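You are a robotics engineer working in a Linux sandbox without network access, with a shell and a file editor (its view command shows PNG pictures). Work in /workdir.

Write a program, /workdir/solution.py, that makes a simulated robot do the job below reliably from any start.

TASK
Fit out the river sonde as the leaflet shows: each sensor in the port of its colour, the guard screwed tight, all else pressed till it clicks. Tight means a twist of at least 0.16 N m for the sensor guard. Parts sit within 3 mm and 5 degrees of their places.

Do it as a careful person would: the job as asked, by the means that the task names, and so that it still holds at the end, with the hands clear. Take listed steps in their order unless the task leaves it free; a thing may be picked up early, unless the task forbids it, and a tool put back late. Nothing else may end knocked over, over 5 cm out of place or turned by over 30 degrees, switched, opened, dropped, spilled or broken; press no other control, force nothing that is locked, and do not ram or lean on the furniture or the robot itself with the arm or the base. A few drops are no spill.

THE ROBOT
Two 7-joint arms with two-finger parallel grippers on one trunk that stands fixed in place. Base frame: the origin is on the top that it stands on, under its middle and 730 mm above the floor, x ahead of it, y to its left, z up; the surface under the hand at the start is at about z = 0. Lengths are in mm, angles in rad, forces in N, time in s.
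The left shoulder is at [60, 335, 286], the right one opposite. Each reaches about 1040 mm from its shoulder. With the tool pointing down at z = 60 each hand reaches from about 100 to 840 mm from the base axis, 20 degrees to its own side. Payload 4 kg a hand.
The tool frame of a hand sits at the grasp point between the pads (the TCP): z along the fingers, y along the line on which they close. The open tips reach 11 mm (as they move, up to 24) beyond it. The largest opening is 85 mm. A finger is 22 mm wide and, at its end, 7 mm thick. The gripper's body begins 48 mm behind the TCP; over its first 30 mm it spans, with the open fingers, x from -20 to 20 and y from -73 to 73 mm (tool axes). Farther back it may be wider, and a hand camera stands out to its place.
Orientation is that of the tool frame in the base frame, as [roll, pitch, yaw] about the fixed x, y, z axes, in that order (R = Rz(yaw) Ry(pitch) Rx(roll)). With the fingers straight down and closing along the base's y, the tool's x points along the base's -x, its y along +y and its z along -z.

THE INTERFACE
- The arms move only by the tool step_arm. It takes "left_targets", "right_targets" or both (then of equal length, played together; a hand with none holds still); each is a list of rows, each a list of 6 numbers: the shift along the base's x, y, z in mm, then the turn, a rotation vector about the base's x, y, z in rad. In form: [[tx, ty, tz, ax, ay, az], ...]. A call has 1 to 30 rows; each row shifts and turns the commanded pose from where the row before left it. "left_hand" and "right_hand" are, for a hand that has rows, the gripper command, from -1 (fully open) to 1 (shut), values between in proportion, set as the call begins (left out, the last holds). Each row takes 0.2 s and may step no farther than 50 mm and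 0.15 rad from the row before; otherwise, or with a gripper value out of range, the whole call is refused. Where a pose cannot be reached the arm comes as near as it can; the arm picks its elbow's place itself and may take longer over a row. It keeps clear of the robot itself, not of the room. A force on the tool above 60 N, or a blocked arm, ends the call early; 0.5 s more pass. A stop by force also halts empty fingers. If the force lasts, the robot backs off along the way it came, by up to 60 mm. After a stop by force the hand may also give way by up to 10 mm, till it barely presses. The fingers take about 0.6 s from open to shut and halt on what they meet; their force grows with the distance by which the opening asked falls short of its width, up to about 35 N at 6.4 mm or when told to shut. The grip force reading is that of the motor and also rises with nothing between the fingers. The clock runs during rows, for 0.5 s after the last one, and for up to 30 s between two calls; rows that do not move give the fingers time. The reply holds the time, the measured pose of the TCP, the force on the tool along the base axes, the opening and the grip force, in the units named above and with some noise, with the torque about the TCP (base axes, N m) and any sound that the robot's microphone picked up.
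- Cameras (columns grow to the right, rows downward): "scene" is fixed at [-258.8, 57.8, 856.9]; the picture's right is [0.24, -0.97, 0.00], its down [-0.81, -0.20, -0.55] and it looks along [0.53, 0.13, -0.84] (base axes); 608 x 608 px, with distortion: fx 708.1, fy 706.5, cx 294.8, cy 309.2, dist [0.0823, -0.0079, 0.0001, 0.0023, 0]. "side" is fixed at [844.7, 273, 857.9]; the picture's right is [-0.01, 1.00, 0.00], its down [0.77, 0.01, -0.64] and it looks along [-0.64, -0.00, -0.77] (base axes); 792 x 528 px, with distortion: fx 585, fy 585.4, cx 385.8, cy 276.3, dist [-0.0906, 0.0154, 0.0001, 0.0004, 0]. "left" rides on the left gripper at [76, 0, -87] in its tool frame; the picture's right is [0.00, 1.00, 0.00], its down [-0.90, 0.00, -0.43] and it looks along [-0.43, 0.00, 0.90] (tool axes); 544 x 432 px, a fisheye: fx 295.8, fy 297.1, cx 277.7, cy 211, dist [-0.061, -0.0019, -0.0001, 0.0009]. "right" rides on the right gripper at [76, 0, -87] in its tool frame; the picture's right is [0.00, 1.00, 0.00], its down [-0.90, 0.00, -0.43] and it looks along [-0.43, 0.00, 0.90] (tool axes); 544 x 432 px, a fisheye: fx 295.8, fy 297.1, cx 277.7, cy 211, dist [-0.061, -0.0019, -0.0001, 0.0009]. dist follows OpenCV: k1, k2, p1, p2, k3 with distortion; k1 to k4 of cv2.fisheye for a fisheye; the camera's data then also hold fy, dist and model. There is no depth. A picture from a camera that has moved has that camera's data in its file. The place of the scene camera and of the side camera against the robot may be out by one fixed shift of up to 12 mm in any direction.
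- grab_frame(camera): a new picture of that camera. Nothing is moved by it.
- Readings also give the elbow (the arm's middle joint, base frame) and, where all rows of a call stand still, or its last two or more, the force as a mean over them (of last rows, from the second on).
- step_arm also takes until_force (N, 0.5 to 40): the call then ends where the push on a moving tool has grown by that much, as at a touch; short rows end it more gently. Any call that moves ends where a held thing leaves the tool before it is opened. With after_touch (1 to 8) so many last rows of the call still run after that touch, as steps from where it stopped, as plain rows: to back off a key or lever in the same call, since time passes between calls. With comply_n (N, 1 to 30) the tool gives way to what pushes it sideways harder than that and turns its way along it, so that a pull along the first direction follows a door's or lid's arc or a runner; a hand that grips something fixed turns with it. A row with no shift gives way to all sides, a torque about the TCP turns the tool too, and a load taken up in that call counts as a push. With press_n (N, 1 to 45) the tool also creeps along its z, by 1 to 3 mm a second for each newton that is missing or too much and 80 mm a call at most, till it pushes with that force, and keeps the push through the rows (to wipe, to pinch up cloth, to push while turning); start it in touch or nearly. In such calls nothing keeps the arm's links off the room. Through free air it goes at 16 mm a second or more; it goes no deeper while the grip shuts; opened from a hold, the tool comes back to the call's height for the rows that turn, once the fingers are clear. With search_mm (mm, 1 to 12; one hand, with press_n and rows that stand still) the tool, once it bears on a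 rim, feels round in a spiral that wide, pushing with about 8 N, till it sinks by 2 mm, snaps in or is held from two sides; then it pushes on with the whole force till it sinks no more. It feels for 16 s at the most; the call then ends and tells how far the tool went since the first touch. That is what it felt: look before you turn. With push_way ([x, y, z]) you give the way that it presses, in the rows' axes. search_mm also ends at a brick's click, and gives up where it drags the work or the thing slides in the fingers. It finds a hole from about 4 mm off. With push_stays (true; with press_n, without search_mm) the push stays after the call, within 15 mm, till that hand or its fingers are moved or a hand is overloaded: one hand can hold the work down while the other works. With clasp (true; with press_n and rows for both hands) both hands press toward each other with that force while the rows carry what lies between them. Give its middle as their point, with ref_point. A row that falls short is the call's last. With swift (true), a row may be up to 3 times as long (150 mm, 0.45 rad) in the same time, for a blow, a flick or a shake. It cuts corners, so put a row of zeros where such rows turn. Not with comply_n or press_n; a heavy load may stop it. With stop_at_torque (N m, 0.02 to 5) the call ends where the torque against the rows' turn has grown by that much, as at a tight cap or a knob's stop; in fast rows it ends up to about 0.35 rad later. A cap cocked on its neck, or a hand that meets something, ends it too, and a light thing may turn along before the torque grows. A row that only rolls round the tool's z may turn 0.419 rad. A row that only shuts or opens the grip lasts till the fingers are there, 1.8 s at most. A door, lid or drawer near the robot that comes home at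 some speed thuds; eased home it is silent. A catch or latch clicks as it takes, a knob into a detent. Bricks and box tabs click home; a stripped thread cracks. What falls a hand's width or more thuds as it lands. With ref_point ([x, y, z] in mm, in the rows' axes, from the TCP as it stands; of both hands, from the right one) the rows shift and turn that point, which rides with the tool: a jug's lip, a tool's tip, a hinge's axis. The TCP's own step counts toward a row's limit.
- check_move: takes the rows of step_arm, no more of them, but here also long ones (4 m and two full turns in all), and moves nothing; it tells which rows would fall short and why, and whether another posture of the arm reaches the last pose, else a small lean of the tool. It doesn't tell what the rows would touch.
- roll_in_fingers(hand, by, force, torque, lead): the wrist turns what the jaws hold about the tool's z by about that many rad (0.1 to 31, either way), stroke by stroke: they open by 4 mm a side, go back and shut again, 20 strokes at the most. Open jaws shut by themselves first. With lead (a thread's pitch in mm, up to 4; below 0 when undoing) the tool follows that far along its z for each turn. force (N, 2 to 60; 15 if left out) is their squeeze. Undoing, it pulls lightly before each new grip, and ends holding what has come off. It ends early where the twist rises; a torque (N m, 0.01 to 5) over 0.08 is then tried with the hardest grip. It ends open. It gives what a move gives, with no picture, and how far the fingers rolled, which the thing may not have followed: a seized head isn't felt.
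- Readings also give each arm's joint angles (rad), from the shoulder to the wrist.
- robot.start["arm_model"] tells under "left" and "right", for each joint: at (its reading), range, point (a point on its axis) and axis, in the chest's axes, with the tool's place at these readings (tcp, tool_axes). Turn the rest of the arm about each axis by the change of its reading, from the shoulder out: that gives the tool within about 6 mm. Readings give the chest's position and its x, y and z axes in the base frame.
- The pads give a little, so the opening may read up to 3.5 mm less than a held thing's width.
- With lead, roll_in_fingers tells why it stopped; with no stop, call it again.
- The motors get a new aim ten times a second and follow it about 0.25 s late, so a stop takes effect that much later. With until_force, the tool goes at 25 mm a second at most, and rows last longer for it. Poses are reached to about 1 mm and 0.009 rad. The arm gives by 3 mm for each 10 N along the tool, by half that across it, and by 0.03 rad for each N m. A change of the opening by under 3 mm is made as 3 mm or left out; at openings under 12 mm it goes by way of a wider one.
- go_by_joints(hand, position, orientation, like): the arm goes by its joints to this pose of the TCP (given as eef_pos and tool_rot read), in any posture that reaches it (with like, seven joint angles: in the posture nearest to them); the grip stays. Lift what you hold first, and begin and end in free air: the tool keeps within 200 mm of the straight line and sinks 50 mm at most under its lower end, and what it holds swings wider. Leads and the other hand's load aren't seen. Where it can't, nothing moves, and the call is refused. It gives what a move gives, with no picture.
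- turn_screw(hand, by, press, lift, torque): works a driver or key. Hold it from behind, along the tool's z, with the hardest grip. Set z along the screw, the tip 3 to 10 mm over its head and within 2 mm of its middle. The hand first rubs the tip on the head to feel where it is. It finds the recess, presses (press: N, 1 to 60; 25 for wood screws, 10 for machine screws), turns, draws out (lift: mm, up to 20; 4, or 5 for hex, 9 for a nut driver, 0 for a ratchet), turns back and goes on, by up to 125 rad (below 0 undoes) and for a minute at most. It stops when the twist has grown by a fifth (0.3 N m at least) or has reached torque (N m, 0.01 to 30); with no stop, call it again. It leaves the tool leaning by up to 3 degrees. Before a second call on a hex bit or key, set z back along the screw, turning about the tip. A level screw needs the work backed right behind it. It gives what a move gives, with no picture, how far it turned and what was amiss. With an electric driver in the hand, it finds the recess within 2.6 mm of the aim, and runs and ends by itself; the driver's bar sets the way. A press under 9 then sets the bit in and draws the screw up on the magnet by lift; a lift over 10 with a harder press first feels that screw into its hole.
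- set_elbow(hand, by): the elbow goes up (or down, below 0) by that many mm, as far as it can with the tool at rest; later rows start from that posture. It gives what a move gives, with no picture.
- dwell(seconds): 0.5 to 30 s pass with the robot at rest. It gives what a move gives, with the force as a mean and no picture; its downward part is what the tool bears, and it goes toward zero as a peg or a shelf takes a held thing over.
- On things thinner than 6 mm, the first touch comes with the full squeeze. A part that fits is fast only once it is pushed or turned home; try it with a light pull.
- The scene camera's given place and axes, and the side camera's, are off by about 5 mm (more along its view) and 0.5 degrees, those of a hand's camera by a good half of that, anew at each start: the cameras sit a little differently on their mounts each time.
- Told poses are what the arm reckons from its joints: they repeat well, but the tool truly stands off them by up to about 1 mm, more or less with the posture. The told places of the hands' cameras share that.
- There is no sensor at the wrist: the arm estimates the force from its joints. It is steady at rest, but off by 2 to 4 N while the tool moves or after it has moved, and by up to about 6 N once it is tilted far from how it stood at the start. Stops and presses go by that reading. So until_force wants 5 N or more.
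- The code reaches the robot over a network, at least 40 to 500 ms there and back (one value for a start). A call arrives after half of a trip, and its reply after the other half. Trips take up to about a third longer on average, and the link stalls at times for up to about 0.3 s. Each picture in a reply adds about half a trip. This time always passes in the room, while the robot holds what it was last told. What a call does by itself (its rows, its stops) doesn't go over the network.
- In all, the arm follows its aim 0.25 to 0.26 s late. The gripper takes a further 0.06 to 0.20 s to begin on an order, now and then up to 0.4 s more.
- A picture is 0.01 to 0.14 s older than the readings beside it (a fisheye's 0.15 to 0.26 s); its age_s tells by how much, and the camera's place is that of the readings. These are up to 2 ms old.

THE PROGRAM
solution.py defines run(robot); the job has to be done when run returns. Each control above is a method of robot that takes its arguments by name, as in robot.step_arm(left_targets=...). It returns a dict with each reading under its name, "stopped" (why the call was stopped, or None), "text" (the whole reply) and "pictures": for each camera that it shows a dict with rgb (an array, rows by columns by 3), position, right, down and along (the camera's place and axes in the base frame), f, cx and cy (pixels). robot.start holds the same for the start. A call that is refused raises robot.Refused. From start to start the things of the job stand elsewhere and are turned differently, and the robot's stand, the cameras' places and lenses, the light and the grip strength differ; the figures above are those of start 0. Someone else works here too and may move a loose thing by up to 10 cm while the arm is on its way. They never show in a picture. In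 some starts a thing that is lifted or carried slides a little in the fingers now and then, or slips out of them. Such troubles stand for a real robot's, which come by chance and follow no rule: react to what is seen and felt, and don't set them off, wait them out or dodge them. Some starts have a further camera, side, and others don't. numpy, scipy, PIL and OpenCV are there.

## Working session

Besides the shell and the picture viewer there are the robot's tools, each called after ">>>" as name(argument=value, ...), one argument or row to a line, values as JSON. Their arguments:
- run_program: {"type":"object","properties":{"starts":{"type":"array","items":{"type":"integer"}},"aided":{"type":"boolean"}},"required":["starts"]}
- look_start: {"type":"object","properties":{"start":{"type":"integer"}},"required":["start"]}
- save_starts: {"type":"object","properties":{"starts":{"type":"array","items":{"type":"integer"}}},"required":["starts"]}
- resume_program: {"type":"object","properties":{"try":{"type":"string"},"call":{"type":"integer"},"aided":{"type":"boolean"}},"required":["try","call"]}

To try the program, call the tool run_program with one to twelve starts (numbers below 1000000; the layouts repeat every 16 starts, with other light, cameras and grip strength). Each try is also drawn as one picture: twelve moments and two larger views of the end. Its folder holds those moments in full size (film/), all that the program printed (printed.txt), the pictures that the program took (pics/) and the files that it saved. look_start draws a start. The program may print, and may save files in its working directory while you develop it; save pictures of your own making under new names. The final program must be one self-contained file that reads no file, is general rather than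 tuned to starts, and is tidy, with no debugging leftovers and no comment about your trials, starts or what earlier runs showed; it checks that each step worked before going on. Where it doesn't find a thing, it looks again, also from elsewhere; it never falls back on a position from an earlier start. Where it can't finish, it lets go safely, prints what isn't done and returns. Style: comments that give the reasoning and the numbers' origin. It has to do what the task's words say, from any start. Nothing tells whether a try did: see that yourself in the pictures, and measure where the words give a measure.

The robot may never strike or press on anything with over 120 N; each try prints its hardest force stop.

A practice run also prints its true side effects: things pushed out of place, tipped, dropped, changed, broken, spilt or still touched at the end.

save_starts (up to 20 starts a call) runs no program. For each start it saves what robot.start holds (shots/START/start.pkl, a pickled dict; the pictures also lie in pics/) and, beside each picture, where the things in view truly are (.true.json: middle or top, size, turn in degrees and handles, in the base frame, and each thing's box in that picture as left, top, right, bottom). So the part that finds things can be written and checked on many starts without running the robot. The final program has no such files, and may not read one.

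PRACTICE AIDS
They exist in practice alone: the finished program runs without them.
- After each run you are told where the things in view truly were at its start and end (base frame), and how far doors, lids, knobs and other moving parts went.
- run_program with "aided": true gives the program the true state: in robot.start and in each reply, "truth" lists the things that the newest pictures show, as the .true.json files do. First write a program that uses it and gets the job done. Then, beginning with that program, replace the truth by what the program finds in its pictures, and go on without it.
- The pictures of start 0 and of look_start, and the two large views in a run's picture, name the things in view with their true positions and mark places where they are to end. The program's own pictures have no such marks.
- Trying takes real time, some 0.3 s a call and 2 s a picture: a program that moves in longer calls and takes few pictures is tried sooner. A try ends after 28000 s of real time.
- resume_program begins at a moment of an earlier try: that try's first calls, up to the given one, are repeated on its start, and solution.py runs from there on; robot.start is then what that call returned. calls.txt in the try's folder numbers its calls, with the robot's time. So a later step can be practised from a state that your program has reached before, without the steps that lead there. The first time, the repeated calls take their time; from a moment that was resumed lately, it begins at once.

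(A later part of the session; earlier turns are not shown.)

```bash
cd /workdir; ls; ls dev src runs | head -100; wc -l src/*.py; cat src/10_geo.py src/20_view.py
```

```text
__pycache__
dev
pics
runs
shots
solution.py
src
start0
dev:
am1.py
base.py
build.sh
cam0.py
eps.py
exp.py
fake.py
fit0.py
kin0.py
kin1.py
leaf.png
lib0.py
logs.py
o.png
off.py
parts.png
replay.py
sc0.png
sc1.png
sc2.png
sc3.png
sub.py
summ.py
t1.py
t10.py
t11.py
t12.py
t13.py
t14.py
t2.py
t3.py
t4.py
t5.py
t6.py
t7.py
t8.py
t9.py
tail.py
versions

runs:
002_start1
003_start1
004_start1
005_start1
006_start1
007_start1
008_start1
009_start1
010_start1
011_start0
011_start1
011_start10
011_start11
011_start2
011_start3
011_start4
011_start5
011_start6
011_start7
011_start8
011_start9
012_start12
012_start13
012_start14
012_start15
013_start1
013_start5
014_start16
014_start17
014_start18
014_start19
014_start20
014_start21
014_start22
014_start23
014_start24
014_start25
014_start26
014_start27

src:
10_geo.py
20_view.py
30_find.py
40_arm.py
50_job.py
  105 src/10_geo.py
  210 src/20_view.py
  186 src/30_find.py
  372 src/40_arm.py
  474 src/50_job.py
 1347 total

import itertools
from collections import namedtuple

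import cv2
import numpy as np
from scipy.ndimage import gaussian_filter1d
from scipy.optimize import least_squares
from scipy.spatial.transform import Rotation

# --------------------------------------------------------------------------
# Sizes in mm, measured on the parts with the hand cameras and by touch. The
# bench top is z = 0.
# --------------------------------------------------------------------------
COLOURS = ("yellow", "red", "blue", "green")   # leaflet, steps 2 and 3
FACE_Z = 83.0             # the sonde's face, which carries the ports
PORT_R = 15.56            # from the sonde's axis to a coloured port: they form a 22 mm square
RING_R, RING_Z = 7.0, 84.0   # outer radius and top of a port's coloured ring
PORT_DEPTH = 10.0         # a pin's tip sinks this far when it is home
HOLDER_Z = 37.0           # top of the holder
HOLDER_FLOOR = 7.0        # bottom of its holes
HOLDER_PITCH = 40.0
SENSOR_LEN, SENSOR_R = 80.0, 6.0
SLEEVE = (28.8, 74.9)     # the coloured sleeve, from the pin's tip; the black cap follows
WIPER_LEN, SHAFT_R, HUB_R, HUB_LEN = 102.0, 3.7, 7.0, 15.5
BRUSH_TOP, BRUSH_REACH, BRUSH_WIDTH = 91.0, 21.0, 6.0    # the arm that carries its brush
GUARD_LEN, GUARD_R = 122.0, 29.0
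THREAD_BAND, TOP_BAND = 30.0, 24.0   # the guard's closed ends: the longer one is threaded
GUARD_REST_Z = 74.0       # its foot when it lies on the start of the thread
GUARD_HOME_Z = 68.0       # and on the sonde's shoulder, three turns later
THREAD_PITCH = 2.0
SINKER_R, SINKER_H, SPIGOT_H, CHAMFER = 29.0, 25.0, 7.5, 4.0
LEAFLET_W, LEAFLET_H, LEAFLET_LEAN, LEAFLET_DEPTH = 420.0, 265.0, 0.5, 193.0

# The trunk: a foot, a plate on it and a pole that leans back; (end, end, radius).
TRUNK = (((0, 0, 0), (0, 0, 60), 50), ((-75, 0, 100), (45, 0, 100), 38),
         ((0, 0, 105), (-225, 0, 1000), 28))

UP = np.array([0.0, 0.0, 1.0])
DEG = np.pi / 180


class Trouble(Exception):
    """A step went wrong in a way that a fresh look and another try may mend."""


def unit(v):
    v = np.asarray(v, float)
    return v / np.maximum(np.linalg.norm(v, axis=-1, keepdims=True), 1e-9)


def wrap(angle):
    return (angle + np.pi) % (2 * np.pi) - np.pi


def level(angle):
    """The level unit vector(s) at this bearing."""
    return np.stack([np.cos(angle), np.sin(angle), 0 * np.asarray(angle, float)], -1)


def bearing(v):
    return np.arctan2(v[1], v[0])


def at_height(p, z):
    return np.array([p[0], p[1], z], float)


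def spin(vectors):
    """Rotation matrices of rotation vectors, in any batch shape."""
    v = np.asarray(vectors, float)
    return Rotation.from_rotvec(v.reshape(-1, 3)).as_matrix().reshape(v.shape + (3,))


def turn_between(a, b):
    """The rotation vector(s), in base axes, from orientation a to b."""
    m = b @ np.swapaxes(a, -1, -2)
    return Rotation.from_matrix(m.reshape(-1, 3, 3)).as_rotvec().reshape(m.shape[:-1])


def tool_axes(heading, lean=0.0):
    """Fingers down and closing level; the camera looks toward `heading`, and
    the fingers lean that way by `lean` (at 90 degrees the camera is beneath)."""
    return spin(UP * heading) @ spin([0, -lean, 0]) @ np.diag([-1.0, 1.0, -1.0])


def in_hand(tool, pose):
    """A pose (place, axes) as seen in the tool's axes."""
    return tool[1].T @ (pose[0] - tool[0]), tool[1].T @ pose[1]


def in_room(tool, hold):
    return tool[0] + tool[1] @ hold[0], tool[1] @ hold[1]


def across(axis):
    """Two unit vectors square to the axis and to each other."""
    a = unit(np.cross(axis, UP if abs(axis[2]) < 0.9 else [1.0, 0, 0]))
    return a, np.cross(axis, a)


def to_segment(points, a, b):
    a, d = np.asarray(a, float), np.subtract(b, a, dtype=float)
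    t = np.clip((points - a) @ d / max(d @ d, 1e-9), 0, 1)
    return np.linalg.norm(points - a - t[..., None] * d, axis=-1)


# --------------------------------------------------------------------------
# Pictures. Only the hand cameras are used: they can be taken to wherever a
# thing is, and their errors are those of the arm that has to reach it.
# --------------------------------------------------------------------------
CAMERA = np.array([76.0, 0.0, -87.0])     # in tool axes
# Half of the open gripper's outline, with a margin, in focal lengths from the picture's middle.
GRIPPER_OUTLINE = np.array([[0, 0.52], [0.21, 0.52], [0.34, 0.46], [0.28, 0.3], [0.28, 0.1], [0.43, 0.1],
                            [0.57, 0.27], [0.74, 0.29], [1.0, 0.55], [1.0, 0.8], [0, 0.8]])
# Where the four colours lie on the colour wheel once the bench is balanced to grey.
HUES = {"red": 0 * DEG, "yellow": 45 * DEG, "green": 136 * DEG, "blue": -134 * DEG}
WHEEL = np.array([[2, -1, -1] / np.sqrt(6), [0, 1, -1] / np.sqrt(2)])


# Features: each takes pixels in units of the bench's colour.
def light(rgb):
    return rgb.mean(-1)


def dark(rgb):
    """1 for black plastic, 0 for the bench even in shadow (over 0.7 of its usual light)."""
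    return np.clip((0.72 - light(rgb)) / 0.3, 0, 1)


def cream(rgb):
    """Paper and the wiper's head are lighter and yellower than anything grey."""
    return np.log(light(rgb) + 0.05) + 3 * (rgb[..., 0] - rgb[..., 2]) / (light(rgb) + 0.15)


def tinted(colour):
    """Linear in the pixel, so that a blurred edge stays where it is."""
    way = level(HUES[colour])[:2] @ WHEEL
    return lambda rgb: rgb @ way


def coloured(colour):
    """1 for this colour, 0 for grey and for hues over 34 degrees away."""
    def feature(rgb):
        along, aside = (rgb @ (level(HUES[colour] + k * np.pi / 2)[:2] @ WHEEL) for k in (0, 1))
        return np.clip((along - 1.5 * np.abs(aside)) / (light(rgb) + 0.15) / 0.35, 0, 1)
    return feature


# What makes an edge: a feature, its least fall per pixel, and whether a rise will do as well.
Edge = namedtuple("Edge", "feature least either_way", defaults=[False])


class View:
    """A hand camera's picture, and the way between places and pixels."""

    def __init__(self, picture, arm):
        # The picture's own place wanders by a millimetre against the tool's, so
        # the camera is taken to ride rigidly on the tool as that is read.
        self.arm, self.tool = arm, arm.pose
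        self.told_place, self.told_axes = in_room(self.tool, arm.camera)
        self.f = np.array([picture["f"], picture["fy"]])
        self.middle = np.array([picture["cx"], picture["cy"]])
        self.dist = picture["dist"]
        rgb = np.asarray(picture["rgb"], np.float32)
        self.clear = np.zeros(rgb.shape[:2], np.uint8)
        cv2.circle(self.clear, tuple(self.middle.astype(int).tolist()), int(0.96 * self.f[0]), 1, -1)
        for side in (1, -1):
            cv2.fillPoly(self.clear, [(GRIPPER_OUTLINE * [side, 1] * self.f + self.middle).astype(np.int32)], 0)
        self.rgb = rgb / np.maximum(np.median(rgb[self.clear > 0], axis=0), 1)

    @property
    def place(self):
        return self.told_place + self.told_axes @ self.arm.mount[:3]

    def pixels(self, points):
        q = (np.asarray(points, float) - self.place) @ (self.told_axes @ spin(self.arm.mount[3:]))
        r = np.hypot(q[..., 0], q[..., 1]) + 1e-9
        angle = np.minimum(np.arctan2(r, q[..., 2]), 1.6)
        radius = angle * np.polyval(list(self.dist[::-1]) + [1], angle ** 2)
        return q[..., :2] * (radius / r)[..., None] * self.f + self.middle

    def at(self, pixels):
        """The colours at rows and columns of pixels, and whether each is in the clear."""
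        u, v = np.moveaxis(pixels.astype(np.float32), -1, 0)
        return (cv2.remap(self.rgb, u, v, cv2.INTER_LINEAR, borderMode=cv2.BORDER_REPLICATE),
                cv2.remap(self.clear, u, v, cv2.INTER_NEAREST) > 0)

    def hide(self, points):
        """Strikes the convex body with these points on its outline off the picture."""
        pixels = self.pixels(points).reshape(-1, 2)
        pixels = pixels[np.linalg.norm((pixels - self.middle) / self.f, axis=1) < 1.25]
        if len(pixels) > 2:
            cv2.fillConvexPoly(self.clear, cv2.convexHull(pixels.astype(np.int32)), 0)

    def hide_ball(self, centre, radius):
        self.hide(circle(centre, unit(centre - self.place), radius, 12)[0])

    def edges(self, edge, points, outward, reach):
        """Searches up to `reach` pixels across an outline for the steepest fall of a
        feature: the pixels found, the ways searched and where there was an edge."""
        start = self.pixels(points)
        way = unit(self.pixels(points + 0.2 * outward) - start)
        steps = np.arange(-reach - 2, reach + 2.01, 0.25)
        line, beside = start[:, None] + steps[:, None] * way[:, None], way[:, None, ::-1] * [1, -1]
        profile = edge.feature(np.mean([self.at(line + k * beside)[0] for k in (-1, 0, 1)], axis=0))
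        fall = -4 * gaussian_filter1d(profile, 3, axis=1, order=1, mode="nearest")
        fall = np.abs(fall) if edge.either_way else fall
        rows, k = np.arange(len(start)), 8 + fall[:, 8:-8].argmax(1)
        before, peak, after = fall[rows, k - 1], fall[rows, k], fall[rows, k + 1]
        shift = steps[k] + 0.25 * np.clip(0.5 * (before - after) / np.minimum(before - 2 * peak + after, -1e-9), -1, 1)
        inside = ((start > 3) & (start < np.array(self.clear.shape[::-1]) - 4)).all(1)
        return start + shift[:, None] * way, way, inside & (peak > edge.least) & (peak >= np.maximum(before, after))


# Outlines: points, and at each a way that leads out of the region.
def circle(centre, axis, radius, n=36):
    a, b = across(axis)
    angles = np.linspace(0, 2 * np.pi, n, endpoint=False)[:, None]
    radial = np.cos(angles) * a + np.sin(angles) * b
    return centre + radius * radial, radial


def facing(eye, base, axis, radius, share):
    """Ways out from a cylinder's axis to the side that the eye sees; a share of 1 or -1 gives its edges."""
    to_eye = eye - base - ((eye - base) @ axis) * axis
    angles = np.arccos(min(radius / np.linalg.norm(to_eye), 0.99)) * np.asarray(share, float)[:, None]
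    return np.cos(angles) * unit(to_eye) + np.sin(angles) * np.cross(axis, unit(to_eye))


def flanks(eye, base, axis, radius, low, high, n=14):
    radial = np.repeat(facing(eye, base, axis, radius, [-1, 1]), n, axis=0)
    return base + np.tile(np.linspace(low, high, n), 2)[:, None] * axis + radius * radial, radial


def arc(eye, base, axis, radius, height, outward, n=11, far=False):
    """The near (or far) half of a cylinder's rim; the region ends there along outward * axis."""
    radial = facing(eye, base, axis, radius, np.linspace(-0.7, 0.7, n)) * (-1 if far else 1)
    return base + height * axis + radius * radial, np.tile(outward * axis, (n, 1))


def line(a, b, outward, n=8):
    return np.linspace(a, b, n), np.tile(outward, (n, 1))


def fit(outlines, spread, reaches=(6, 3, 2), start=None):
    """Moves a model's outlines onto the edges in the pictures. outlines(x) lists
    (view, edge, points, ways out); x is expected to be zero, give or take
    `spread`. Returns x and the share of the outlines that lies on an edge."""
    spread = np.asarray(spread, float)
    x = np.zeros(len(spread)) if start is None else np.asarray(start, float)
    for reach in reaches:
        found = [view.edges(*outline, reach) for view, *outline in outlines(x)]
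        pixels, ways, sharp = (np.concatenate(column) for column in zip(*found))

        def gaps(x):
            model = np.vstack([view.pixels(points) for view, _, points, _ in outlines(x)])
            return ((model - pixels) * ways).sum(1)

        def costs(x):
            # Neighbouring points share their errors, so each counts as good to a
            # pixel only, and one that has found some other edge counts for little.
            gap = gaps(x)[sharp]
            return np.r_[gap / (1 + (gap / (0.3 * reach)) ** 2) ** 0.35, x / spread]

        x = least_squares(costs, x, x_scale=spread, max_nfev=12).x
    return x, np.mean(sharp & (np.abs(gaps(x)) < 1))


class Area:
    """A grid over the bench, on which the views vote for a thing's place."""

    def __init__(self, views, middle=(320, 60), reach=(420, 560), margin=0, cell=2.0):
        """A thing's middle is sought within `reach`; the grid goes on by `margin` for the rest of it."""
        self.views, self.cell = views, cell
        x, y = np.meshgrid(*(np.arange(-r - margin, r + margin, cell) for r in np.broadcast_to(reach, 2)))
        self.points = np.stack([x + middle[0], y + middle[1], 0 * x], -1)
        self.free = (np.abs(np.stack([x, y], -1)) <= reach).all(-1)
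        self.seen = {}

    def layer(self, feature, z):
        """A feature at this height, averaged over the views. Only what truly is at that
        height coincides in all of them; a lone witness among several counts for less."""
        if z not in self.seen:
            self.seen[z] = [view.at(view.pixels(self.points + z * UP)) for view in self.views]
        total = sum((feature(rgb).T * clear.T).T for rgb, clear in self.seen[z])
        count = sum(clear.astype(np.float32) for _, clear in self.seen[z])
        return (total.T / np.maximum(count, min(len(self.views), 1.5)).T).T.astype(np.float32)

    def match(self, stencils, angles=(0.0,), blur=2.0):
        """The score, place and angle at which the stencils gather the most.
        Each is a layer, followed by pairs of points and their weight in all."""
        best = (-np.inf, None, None)
        for angle in angles:
            score = 0
            for layer, *parts in stencils:
                points = np.vstack([points for points, _ in parts])
                weights = np.concatenate([np.ones(len(points)) * weight / len(points) for points, weight in parts])
                cells = np.round(points @ spin(UP * angle).T / self.cell).astype(int)
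                half = np.abs(cells).max(0)
                kernel = np.zeros((2 * half[1] + 1, 2 * half[0] + 1), np.float32)
                np.add.at(kernel, (cells[:, 1] + half[1], cells[:, 0] + half[0]), weights)
                score = score + cv2.filter2D(layer, -1, kernel, borderType=cv2.BORDER_CONSTANT)
            score = np.where(self.free, cv2.GaussianBlur(score, (0, 0), blur / self.cell), -1)
            k = np.unravel_index(score.argmax(), score.shape)
            best = max(best, (float(score[k]), self.points[k], angle), key=lambda b: b[0])
        return best


def patch(xs, ys):
    return np.array([(x, y, 0.0) for x in xs for y in ys])


def ring(radius, n=12):
    return circle(np.zeros(3), UP, radius, n)[0]
```

```bash
cd /workdir; cat src/30_find.py
```

```text
# --------------------------------------------------------------------------
# Finding things. A part's pose is (base, axes): the base is the middle of the
# end that goes on first, z runs from there along the part, and the wiper's x
# is the way its brush points. A search gives a score, 1 at the very best, and
# a rough pose; a fit makes that exact.
# --------------------------------------------------------------------------
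# The ports as the leaflet shows them from above, by their bearing from the way the brush points.
PORT_BEARINGS = {"red": 45 * DEG, "blue": 135 * DEG, "green": -135 * DEG, "yellow": -45 * DEG}
ORIGIN = np.zeros(3)


def port(sonde, name):
    middle, angle = sonde
    return middle + (PORT_R * level(angle + PORT_BEARINGS[name]) if name in COLOURS else 0)


def lying(angle):
    """The axes of a part that lies on the bench with its top toward this bearing and its x down."""
    return spin(UP * angle) @ spin([0, np.pi / 2, 0])


def slot(holder, k):
    """The holder has four holes for sensors and then a narrower one for the wiper."""
    middle, angle = holder
    return at_height(middle + (k - 2) * HOLDER_PITCH * level(angle), HOLDER_FLOOR)


def search_leaflet(area, facing_angle):
    """By its outline: paper within, none before its lower edge or past its slanted sides."""
    def paper(z):
        return np.clip(area.layer(cream, z), -0.1, 0.45)

    along, half = np.arange(-200, 201, 4), LEAFLET_W / 2
    stencils = [(paper(2.0), (patch([4, 8], along), 1.2), (patch([-6, -10], along), -1.2))]
    for z in (20.0, 60.0, 100.0, 140.0):
        stencils.append((paper(z), (patch([LEAFLET_LEAN * z], [6 - half, half - 6]), 0.25),
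                         (patch([LEAFLET_LEAN * z], [-10 - half, half + 10]), -0.25)))
    score, foot, angle = area.match(stencils, facing_angle + np.arange(-44, 45, 2) * DEG, blur=3)
    return score, (foot, level(angle))


def search_sonde(area):
    stencils = [(area.layer(coloured(c), RING_Z), (port((ORIGIN, 0.0), c) + ring(RING_R - 2), 0.25)) for c in COLOURS]
    score, middle, angle = area.match(stencils, np.arange(-180, 180, 10) * DEG)
    return score, (middle + RING_Z * UP, angle)


def sleeve_layer(area, colour):
    return np.mean([area.layer(coloured(colour), HOLDER_FLOOR + s) for s in (40.0, 54.0, 68.0)], axis=0)


def search_holder(area, filled):
    """By its five holes. A sensor shows a sleeve from the side and a black cap from
    above, the wiper a cream head, and an empty hole is a black dot."""
    sleeves = np.max([sleeve_layer(area, colour) for colour in COLOURS], axis=0)
    caps, holes = area.layer(dark, HOLDER_FLOOR + SENSOR_LEN), area.layer(dark, HOLDER_Z)
    head = np.clip(area.layer(cream, HOLDER_FLOOR + WIPER_LEN), -0.2, 0.6)
    stencils = []
    for layer, slots, within, around in ((sleeves, [k for k in range(4) if filled[k]], 0.2, -0.1),
                                         (caps, [k for k in range(4) if filled[k]], 0.12, -0.12),
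                                         (head, [4] if filled[4] else [], 0.2, -0.2),
                                         (holes, [k for k in range(5) if not filled[k]], 0.2, -0.2)):
        centres = [at_height(slot((ORIGIN, 0.0), k), 0) for k in slots]
        if centres:
            stencils.append((layer, *[(c + ring(2.5), within) for c in centres],
                             *[(c + ring(12), around) for c in centres]))
    score, middle, angle = area.match(stencils, np.arange(-180, 180, 4) * DEG)
    return score, (middle, angle)


def sort_sensors(area, holder):
    """Which colour stands in which of the holder's holes."""
    near = [np.linalg.norm((area.points - slot(holder, k))[..., :2], axis=-1) < 8 for k in range(4)]
    votes = {colour: [layer[cells].mean() for cells in near]
             for colour in COLOURS for layer in [sleeve_layer(area, colour)]}
    return list(max(itertools.permutations(COLOURS), key=lambda order: sum(votes[c][k] for k, c in enumerate(order))))


def search_sensor(area, colour):
    sleeve, cap = sleeve_layer(area, colour), area.layer(dark, HOLDER_FLOOR + SENSOR_LEN)
    score, place, _ = area.match([(sleeve, (ring(4), 0.7)), (cap, (ring(4), 0.3), (ring(9), -0.3))], blur=1)
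    return score, (place + HOLDER_FLOOR * UP, np.eye(3))


def search_wiper(area):
    """A cream disc with a cream arm, and grey beside them."""
    hub, brush = (np.clip(area.layer(cream, HOLDER_FLOOR + s), -0.2, 0.7) for s in (WIPER_LEN, BRUSH_TOP))
    stencils = [(hub, (ring(4.5), 0.7), (ring(10), -0.7)),
                (brush, (patch(range(10, 21), [-1, 1]), 0.5), (patch(range(10, 21), [-6, 6]), -0.5))]
    score, place, angle = area.match(stencils, np.arange(-180, 180, 6) * DEG, blur=1)
    return score, (place + HOLDER_FLOOR * UP, spin(UP * angle))


def search_guard(area):
    """Lying on the bench: a black oblong with light all round. Its ends are told apart later."""
    along, aside = np.arange(-56, 57, 4), np.arange(-24, 25, 4)
    stencil = (area.layer(dark, GUARD_R), (patch(along, aside), 1), (patch(along, [-39, -35, 35, 39]), -0.8),
               (patch([-80, -74, 74, 80], aside), -0.4))
    score, middle, angle = area.match([stencil], np.arange(0, 180, 6) * DEG)
    return score, (middle + GUARD_R * UP - GUARD_LEN / 2 * level(angle), lying(angle))


def search_sinker(area):
    """Steel is lighter than the bench from one side and darker from another, so
    only the direction of its edges is used: square to the radius, all round."""
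    def edge_way(rgb):
        dy, dx = np.gradient(cv2.GaussianBlur(np.log(light(rgb) + 0.05), (0, 0), 0.8))
        return np.stack([dx * dx - dy * dy, 2 * dx * dy], -1) / (dx * dx + dy * dy + 0.012 ** 2)[..., None]

    ways, rim = area.layer(edge_way, SINKER_H), ring(SINKER_R - 2, 72)
    double = level(2 * bearing(rim.T))
    score, middle, _ = area.match([(ways[..., k].copy(), (rim, double[:, k])) for k in (0, 1)], blur=1.5)
    return score, (middle, np.eye(3))


def outlines_of(name, view, pose, free):
    """The edges that a part shows to a view; `free` is false while its pin is in a hole."""
    base, (front, side, axis) = pose[0], pose[1].T

    def rod(radius):
        return view.place, base, axis, radius

    if name in COLOURS:
        sleeve, low = Edge(tinted(name), 0.015), SLEEVE[0] if free else HOLDER_Z - HOLDER_FLOOR + 4
        lines = [(sleeve, flanks(*rod(SENSOR_R), low + 2, SLEEVE[1] - 2)), (sleeve, arc(*rod(SENSOR_R), SLEEVE[1], 1)),
                 (Edge(light, 0.03, True), arc(*rod(SENSOR_R), SENSOR_LEN, 1, far=True))]
        lines += [(sleeve, arc(*rod(SENSOR_R), low, -1))] * free
    elif name == "wiper":
        head, top = Edge(cream, 0.03, True), base + BRUSH_TOP * axis
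        near, far = top + (HUB_R + 2) * front, top + (BRUSH_REACH - 1) * front
        lines = [(head, arc(*rod(HUB_R), WIPER_LEN, 1, far=True)),
                 (head, flanks(*rod(HUB_R), WIPER_LEN - HUB_LEN + 2, WIPER_LEN - 2, 5))]
        lines += [(head, line(near + way * BRUSH_WIDTH / 2, far + way * BRUSH_WIDTH / 2, way)) for way in (side, -side)]
        lines += [(Edge(light, 0.03, True), flanks(*rod(SHAFT_R), 12, 45, 8))] * free
    elif name == "guard":
        black, along = Edge(lambda rgb: -light(rgb), 0.04), (view.place - base) @ axis
        lines = [(black, flanks(*rod(GUARD_R), low, low + TOP_BAND - 6, 8)) for low in (3, GUARD_LEN - TOP_BAND + 3)]
        lines += [(black, arc(*rod(GUARD_R), 0, -1, 15, far=along < 0)),
                  (black, arc(*rod(GUARD_R), GUARD_LEN, 1, 15, far=along > GUARD_LEN))]
    else:
        steel = Edge(light, 0.008, True)
        lines = [(steel, circle(base + SINKER_H * axis, axis, SINKER_R - CHAMFER, 48)),
                 (steel, arc(*rod(SINKER_R), SPIGOT_H, -1, 15))]
    return [(view, edge, *outline) for edge, outline in lines]


def fit_part(name, views, pose, pivot, axes, spread, free, reaches=(8, 4, 2), start=None):
    """Fits a pose that may shift along the given axes and turn round them at the pivot."""
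    def moved(x):
        turn = spin(axes @ x[3:])
        return pivot + axes @ x[:3] + turn @ (pose[0] - pivot), turn @ pose[1]

    x, share = fit(lambda x: [o for view in views for o in outlines_of(name, view, moved(x), free)],
                   spread, reaches, start)
    return share, moved(x), x


def calibrate(arm, views, sonde):
    """Finds the camera's error on its mount together with the sonde's place, from
    the ports' rings as seen from several sides. Returns the share that fits."""
    def outlines(x):
        arm.mount, arm.sonde = x[:6], (sonde[0] + x[6:9], sonde[1] + x[9])
        return [(view, Edge(tinted(c), 0.02), *circle(port(arm.sonde, c), UP, RING_R + x[10], 16))
                for view in views for c in COLOURS]

    # The mount is said to be off by about 3 mm and 0.3 degrees; the face's height is known.
    x, share = fit(outlines, [3, 3, 4] + [0.3 * DEG] * 3 + [10, 10, 0.3, 10 * DEG, 0.3], (12, 6, 3, 2))
    outlines(x)
    return share


def right_way_round(views, pose):
    """The guard's pose with the longer band at its base, told by where its windows
    end, and how much better that fits than the other way round."""
    base, axis, evidence = pose[0], pose[1][:, 2], 0.0
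    for view in views:
        radial = facing(view.place, base, axis, GUARD_R, np.linspace(-0.75, 0.75, 41))
        for s, sign in ((THREAD_BAND, 1), (GUARD_LEN - TOP_BAND, 1), (TOP_BAND, -1), (GUARD_LEN - THREAD_BAND, -1)):
            across_edge = base + GUARD_R * radial[:, None] + (s + np.array([-2, -1, 1, 2]))[:, None] * axis
            tone = np.log(light(view.at(view.pixels(across_edge))[0]) + 0.1)
            evidence += sign * np.abs(gaussian_filter1d(tone @ [-1, -1, 1, 1], 1.0)).mean() / (2 * len(views))
    if evidence < 0:
        pose = base + GUARD_LEN * axis, pose[1] @ np.diag([1.0, -1, -1])
    return abs(evidence), pose
```

```bash
cd /workdir; cat src/40_arm.py
```

```text
# --------------------------------------------------------------------------
# Arms. The robot keeps clear of itself but not of the room, and it picks the
# elbow's place by taking the smallest joint step for each row. So each route
# is played through on a model first.
# --------------------------------------------------------------------------
class Chain:
    """One arm's kinematics, for whole batches of poses at a time."""

    def __init__(self, start, side):
        model = start["arm_model"][side]
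        origin, axes = np.array(start["chest position"]), np.array(start["chest axes"])
        self.reading = np.array(model["at"])
        self.low, self.high = np.array(model["range"]).T
        self.points = np.array(model["point"]) @ axes + origin
        self.axes = unit(np.array(model["axis"]) @ axes)
        self.tcp = np.array(model["tcp"]) @ axes + origin
        self.tool = Rotation.from_matrix((np.array(model["tool_axes"]) @ axes).T).as_matrix()
        # With all joints at zero the arm stands straight up, its axes along z and y in turn.
        tcp, self.upright, joints, along = self.forward(np.zeros(7))
        self.signs = np.sign(along.sum(1))
        self.shoulder = at_height(joints[0], joints[1, 2])
        self.links = np.diff([joints[1, 2], joints[3, 2], joints[5, 2], tcp[2]])

    def forward(self, q):
        """The TCP, the tool's axes, and a point and the axis of each joint."""
        q = np.asarray(q, float)
        turns = spin(self.axes * (q - self.reading)[..., None])
        R, t = np.broadcast_to(np.eye(3), q.shape[:-1] + (3, 3)), np.zeros(q.shape[:-1] + (3,))
        joints, along = [], []
        for i in range(7):
            joints.append(R @ self.points[i] + t)
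            along.append(R @ self.axes[i])
            R = R @ turns[..., i, :, :]
            t = joints[-1] - R @ self.points[i]
        return R @ self.tcp + t, R @ self.tool, np.stack(joints, -2), np.stack(along, -2)

    def toward(self, q, p, R):
        """The smallest joint step toward a pose nearby, and how far off (mm) q was."""
        tcp, tool, joints, along = self.forward(q)
        J = np.concatenate([np.cross(along, tcp[..., None, :] - joints) / 1000, along], -1)
        gap = np.concatenate([(p - tcp) / 1000, turn_between(tool, R)], -1)
        step = J @ np.linalg.solve(np.swapaxes(J, -1, -2) @ J + 1e-5 * np.eye(6), gap[..., None])
        return q + np.clip(step[..., 0], -0.5, 0.5), 1000 * np.linalg.norm(gap, axis=-1)

    def posture(self, p, R, swivel=0.0):
        """Joint angles for a pose, with the elbow `swivel` off its highest place
        (NaN if out of reach): a shoulder-elbow-wrist triangle, then polished."""
        upper, fore, hand = self.links
        wrist = p - hand * R[..., 2] - self.shoulder
        span, n = np.linalg.norm(wrist, axis=-1, keepdims=True), unit(wrist)
        cos = np.clip((upper ** 2 + span ** 2 - fore ** 2) / (2 * upper * span), -0.999, 0.999)
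        aside, swivel = unit(np.cross(UP, n)), np.asarray(swivel)[..., None]
        u = n * cos + np.sqrt(1 - cos ** 2) * (np.cross(n, aside) * np.cos(swivel) + aside * np.sin(swivel))
        v = unit(wrist - upper * u)
        hinge = unit(np.cross(u, v))

        def zyz(m):
            return np.stack([np.arctan2(m[..., 1, 2], m[..., 0, 2]), np.arccos(np.clip(m[..., 2, 2], -1, 1)),
                             np.arctan2(m[..., 2, 1], -m[..., 2, 0])], -1)

        def untwisted(angles, k):
            flipped = wrap(angles * [1, -1, 1] + [np.pi, 0, np.pi])
            return np.where(np.abs(angles[..., k:k + 1]) > 0.75 * np.pi, flipped, angles)

        first = untwisted(zyz(np.stack([np.cross(hinge, u), hinge, u], -1)), 2)
        last = untwisted(zyz(np.stack([np.cross(hinge, v), hinge, v], -2) @ R @ self.upright.T), 0)
        bend = np.arccos(np.clip((u * v).sum(-1, keepdims=True), -1, 1))
        q = np.concatenate([first, bend, last], -1) * self.signs
        for _ in range(4):
            q, off = self.toward(q, p, R)
        return np.where(off[..., None] < 1, q, np.nan)

    def follow(self, q, p, R):
        """The postures that the robot will take along a dense row of poses."""
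        postures = []
        for k in range(len(p)):
            for _ in range(2):
                q, off = self.toward(q, p[k], R[k])
            if off > 10:
                return None
            postures.append(q)
        return np.array(postures)

    def slack(self, q):
        """How far the joint nearest its end still is from it."""
        return np.minimum(q - self.low, self.high - q).min(-1)


# Balls (x, y, z, radius; tool axes) that cover the hand behind the fingers:
# palm, finger links, camera and the wrist's housing.
HAND_BALLS = np.array([[0, 0, -80, 40], [0, 0, -125, 52], [0, 48, -52, 26], [0, -48, -52, 26],
                       [83, 0, -97, 23], [55, 25, -160, 26], [55, -25, -160, 26]], float)
OPEN_FINGERS = np.array([[0, 52, -2, 15], [0, -52, -2, 15]], float)
STILL = [[0.0] * 6]


def dense(poses, mm=25.0, rad=0.1):
    """Poses at small steps along straight moves through the given ones."""
    ps, Rs = [poses[0][0]], [poses[0][1]]
    for (p0, R0), (p1, R1) in zip(poses, poses[1:]):
        turn = turn_between(R0, R1)
        n = int(max(np.linalg.norm(p1 - p0) / mm, np.linalg.norm(turn) / rad) + 0.999)
        for k in range(1, n + 1):
            ps.append(p0 + (p1 - p0) * k / n)
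            Rs.append(spin(turn * k / n) @ R0)
    return np.array(ps), np.array(Rs)


def rows_along(p, R):
    return np.hstack([np.diff(p, axis=0), turn_between(R[:-1], R[1:])]).tolist()


class Room:
    """What the arms have to keep clear of."""

    def __init__(self):
        self.things = {}      # name: (end, end, radius, top), an upright body round a line on the bench
        self.leaflet = None   # middle of its lower edge, and the level way into it
        self.bench = None     # the sonde's place, and the level way to the back wall

    def distance(self, points, ignore=()):
        d = [points[..., 2]]
        d += [to_segment(points, a, b) - r for a, b, r in TRUNK]
        for name, (a, b, radius, top) in self.things.items():
            if name not in ignore:
                aside, over = to_segment(points[..., :2], a[:2], b[:2]) - radius, points[..., 2] - top
                d.append(np.where((aside > 0) & (over > 0), np.hypot(aside, over), np.maximum(aside, over)))
        if self.leaflet is not None:
            foot, inward = self.leaflet
            deep, aside = (points - foot) @ inward, (points - foot) @ np.cross(UP, inward)
            d.append(np.max([(LEAFLET_LEAN * points[..., 2] - deep) / np.hypot(1, LEAFLET_LEAN),
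                             points[..., 2] - LEAFLET_H, deep - LEAFLET_DEPTH,
                             np.abs(aside) - LEAFLET_W / 2 - 15], axis=0))
        if self.bench is not None:
            # The sonde is screwed square to the bench, near its middle: the walls
            # stand over 350 mm behind it and over 590 mm to either side.
            middle, inward = self.bench
            d.append(350 - (points - middle) @ inward)
            d.append(590 - np.abs((points - middle) @ np.cross(UP, inward)))
        return np.min(d, axis=0)


class Arm:
    """One arm: its readings, its moves and the routes that are safe for it."""

    def __init__(self, robot, side, room, readings):
        self.robot, self.side, self.room, self.readings = robot, side, room, readings
        self.chain = Chain(robot.start, side)
        self.other = None
        self.load = OPEN_FINGERS         # balls round the fingers and what they hold
        told = robot.start["pictures"][side]
        axes = Rotation.from_matrix(np.array([told[k] for k in ("right", "down", "along")]).T).as_matrix()
        self.camera = in_hand(self.pose, (told["position"], axes))
        self.mount = np.zeros(6)         # the camera's error on its mount: shift and turn, in its own axes
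        self.sonde = None                # the sonde as this arm reckons its place
        self.parked = False
        self.clicked = False             # whether a click was heard since this was last cleared
        self.aim = self.pose             # the commanded pose, from which rows count

    @property
    def pose(self):
        return (np.array(self.readings[self.side + "_eef_pos"]),
                Rotation.from_euler("xyz", self.readings[self.side + "_tool_rot"]).as_matrix())

    @property
    def q(self):
        return np.array(self.readings[self.side + "_joint angles"])

    @property
    def opening(self):
        return self.readings[self.side + "_opening"]

    def call(self, name, **arguments):
        reply = getattr(self.robot, name)(**arguments)
        self.readings.update(reply)
        self.clicked |= any(word in str(reply.get("heard")) for word in ("snap", "click"))
        return reply

    def step(self, rows, opening=None, **options):
        """Plays rows, 30 to a call, and keeps track of the commanded pose."""
        if opening is not None:
            options[self.side + "_hand"] = float(np.clip(1 - 2 * opening / 85, -1, 1))
        for k in range(0, len(rows), 30):
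            part = [[float(x) for x in row] for row in rows[k:k + 30]]
            reply = self.call("step_arm", **{self.side + "_targets": part}, **options)
            p, R = self.aim
            for row in part:
                p, R = p + row[:3], spin(row[3:]) @ R
            # Poses are reached to about 1 mm and 0.009 rad; more means that a
            # stop, a press or a limit has moved the commanded pose.
            short = np.linalg.norm(self.pose[0] - p) > 2.5 or np.linalg.norm(turn_between(R, self.pose[1])) > 0.025
            self.aim = self.pose if short or reply["stopped"] or "press_n" in options else (p, R)
            if reply["stopped"] or "out of reach" in reply["text"]:
                break
        return reply

    def move(self, p, R=None, mm=40.0, **options):
        """A straight move in rows of `mm`."""
        rows = rows_along(*dense([self.aim, (p, self.aim[1] if R is None else R)], mm, 0.12))
        return self.step(rows or STILL, **options)

    def creep(self, p, force=8.0, mm=5.0):
        """A slow straight move that ends at a touch; says whether there was one.
        A stop comes 0.25 s late and the arm gives 0.3 mm/N, so 1.5 mm rows overshoot by 6 N."""
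        return bool(self.move(p, mm=mm, until_force=force)["stopped"])

    def settle(self, p, R=None):
        """Takes out what the arm is short of a pose close by, as its readings tell."""
        R = self.aim[1] if R is None else R
        for _ in range(3):
            gap = np.r_[p - self.pose[0], turn_between(self.pose[1], R)]
            if np.linalg.norm(gap[:3]) < 0.45 and np.linalg.norm(gap[3:]) < 0.005:
                return
            n = int(max(np.linalg.norm(gap[:3]) / 10, np.linalg.norm(gap[3:]) / 0.1)) + 1
            self.step([gap / n] * n + STILL)

    def grip(self, opening):
        """Opens or shuts the fingers and gives them their 0.6 s."""
        self.step(STILL * 3, opening=opening)
        return self.opening

    def look(self):
        """A picture is up to 0.26 s old and the arm lags as much, so it rests first."""
        self.step(STILL)
        return View(self.robot.grab_frame(camera=self.side)["pictures"][self.side], self)

    def balls(self, q, load):
        """Centres and radii of balls that cover the arm in these postures."""
        tcp, tool, joints, _ = self.chain.forward(q)
        shoulder, elbow, wrist = (joints[..., k, None, :] for k in (1, 3, 5))
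        share = np.linspace(0, 1, 6)[1:, None]
        hand = np.vstack([HAND_BALLS, load])
        centres = [shoulder + share[1:] * (elbow - shoulder), elbow + share * (wrist - elbow),
                   wrist + share[:2] * 1.1 * (tcp[..., None, :] - wrist),
                   tcp[..., None, :] + hand[:, :3] @ np.swapaxes(tool, -1, -2)]
        return np.concatenate(centres, -2), np.r_[[50.0] * 4, [46.0] * 7, hand[:, 3]]

    def clearance(self, q, load, ignore=(), other=True):
        """The least gap between the arm and the room, or the other arm as it stands."""
        centres, radii = self.balls(q, load)
        gap = self.room.distance(centres, ignore)
        for arm in (self, self.other):
            column = to_segment(centres, at_height(arm.chain.shoulder, 0), arm.chain.shoulder) - 50
            gap = np.minimum(gap, column)
        if other:
            theirs, sizes = self.other.balls(self.other.q, OPEN_FINGERS)
            gap = np.minimum(gap, (np.linalg.norm(centres[..., None, :] - theirs, axis=-1) - sizes - 10).min(-1))
        return (gap - radii).min(-1)

    def rate(self, options, load=np.zeros((0, 4)), ignore=()):
        """For each option, a list of poses to go through: how awkward it is for
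        this arm (inf: impossible), and the best posture for its first pose."""
        p = np.array([[pose[0] for pose in option] for option in options])
        R = np.array([[pose[1] for pose in option] for option in options])
        costs, firsts = [], []
        for swivel in (0.0, 0.45, -0.45):
            q = self.chain.posture(p, R, swivel)
            reached = ~np.isnan(q).any(-1)
            q = np.nan_to_num(q)
            slack, gap = self.chain.slack(q), self.clearance(q, load, ignore, other=False)
            cost = (4 * np.clip(0.35 - slack, 0, None) + np.clip(50 - gap, 0, None) / 30
                    + 2 * np.clip(0.6 - q[..., 3], 0, None)             # a stretched elbow
                    + np.clip(0.35 - np.abs(q[..., 5]), 0, None))       # a straight wrist
            possible = reached & (slack > 0.05) & (gap > 6) & (q[..., 3] > 0.3)
            smooth = (np.abs(np.diff(q, axis=1)).max(-1) < 1.2).all(-1)
            costs.append(np.where(possible.all(-1) & smooth, cost.max(-1) + abs(swivel), np.inf))
            firsts.append(q[:, 0])
        best = np.argmin(costs, axis=0)
        return np.min(costs, axis=0), np.array(firsts)[best, np.arange(len(options))]

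    def route(self, goal, posture, then):
        """Dense poses to the goal, or None. They follow an even turn of all joints,
        which keeps these off their ends, and are raised as far as the room demands."""
        even = np.linspace(self.q, posture, int(np.abs(posture - self.q).max() / 0.15) + 2)
        p, R, _, _ = self.chain.forward(even)
        share = np.linspace(0, 1, len(p))[:, None]
        p = p + (1 - share) * (self.aim[0] - p[0]) + share * (goal[0] - p[-1])
        R[0], R[-1] = self.aim[1], goal[1]
        ends = self.clearance(even[[0, -1]], self.load)
        for floor in (0, 190, 250, 310, 370, 430):
            raised = [(at_height(a, max(a[2], floor)), b) for a, b in zip(p, R)]
            path = dense([self.aim] + raised + [goal])
            postures = self.chain.follow(self.q, *path)
            if postures is None or self.chain.slack(postures).min() < min(0.03, self.chain.slack(self.q) - 0.005):
                continue
            # 25 mm of room is wanted, but less has to do near an end that has less.
            wanted = np.full(len(postures), 25.0)
            for end, pose in zip(ends, (self.aim, goal)):
                wanted = np.minimum(wanted, end - 3 + 0.1 * np.linalg.norm((path[0] - pose[0])[:, :2], axis=1))
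            if (self.clearance(postures, self.load) < wanted).any():
                continue
            onward = self.chain.follow(postures[-1], *dense([goal] + then))
            if onward is not None and self.chain.slack(onward).min() > 0.03:
                return path
        return None

    def robot_agrees(self, path, then):
        """Asks the robot, which knows its own body best, about a route."""
        keep = np.unique(np.linspace(0, len(path[0]) - 1, 30 - len(then)).round().astype(int))
        p = np.array(list(path[0][keep]) + [pose[0] for pose in then])
        R = np.array(list(path[1][keep]) + [pose[1] for pose in then])
        try:
            return len(p) < 2 or "every row is in reach" in self.robot.check_move(
                **{self.side + "_targets": rows_along(p, R)})["text"]
        except self.robot.Refused:      # too long to be asked about in one go
            return True

    def by_joints(self, posture):
        """Goes by the joints if that way is free; it also puts the elbow back up."""
        even = np.linspace(self.q, posture, 40)
        gap = self.clearance(even, self.load)
        if gap.min() < min(25, gap[0] - 3, gap[-1] - 3):
            return False
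        p, R, _, _ = self.chain.forward(posture)
        try:
            reply = self.call("go_by_joints", hand=self.side, position=p.tolist(), like=posture.tolist(),
                              orientation=Rotation.from_matrix(R).as_euler("xyz").tolist())
        except self.robot.Refused:
            return False
        self.aim = self.pose
        return not reply["stopped"]

    def travel(self, poses, posture, opening=None):
        """Goes to the first pose so that straight moves through the others can follow."""
        goal, then = poses[0], list(poses[1:])
        path = self.route(goal, posture, then)
        if path is None:
            here = self.chain.posture(*self.pose)
            drifted = np.abs(here - self.q).max() > 0.25 and self.chain.slack(here) > 0.03
            if drifted and self.by_joints(here):
                path = self.route(goal, posture, then)
        if path is None and self.by_joints(posture):
            path = self.route(goal, posture, then)
        if path is None or not self.robot_agrees(path, then):
            return False
        self.parked = False
        reply = self.step(rows_along(*thinned(*path)) + STILL, opening=opening)
        if reply["stopped"]:
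            raise Trouble("the %s arm met something on its way" % self.side)
        return np.linalg.norm(self.pose[0] - goal[0]) < 4

    def go_to_best(self, options, extra=0.0, opening=None, **rating):
        """Travels to the handiest option that works and returns its index."""
        cost, postures = self.rate(options, **rating)
        cost = cost + extra + 0.1 * np.abs(postures - self.q).max(-1)
        for k in np.argsort(cost)[:6]:
            if np.isfinite(cost[k]) and self.travel(options[k], postures[k], opening):
                return k
        raise Trouble("the %s arm finds no way there" % self.side)

    def park(self):
        """Stands the arm up over its own foot, where the other can pass beneath the hand."""
        if self.parked:
            return
        posture = np.array([0, -0.2, 0, 0.6, 0, 1.85, np.clip(self.q[6], -2.4, 2.4)])
        if not self.travel([self.chain.forward(posture)[:2]], posture):
            raise Trouble("the %s arm can't get out of the way" % self.side)
        self.parked = True


def thinned(p, R):
    """Drops poses from a dense route as long as a row stays under 45 mm and 0.14 rad."""
    keep = [0]
    for k in range(1, len(p) - 1):
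        step = p[k + 1] - p[keep[-1]]
        corner = to_segment(p[k], p[keep[-1]], p[k + 1]) > 2
        if corner or np.linalg.norm(step) > 45 or np.linalg.norm(turn_between(R[keep[-1]], R[k + 1])) > 0.14:
            keep.append(k)
    keep.append(len(p) - 1)
    return p[keep], R[keep]
```

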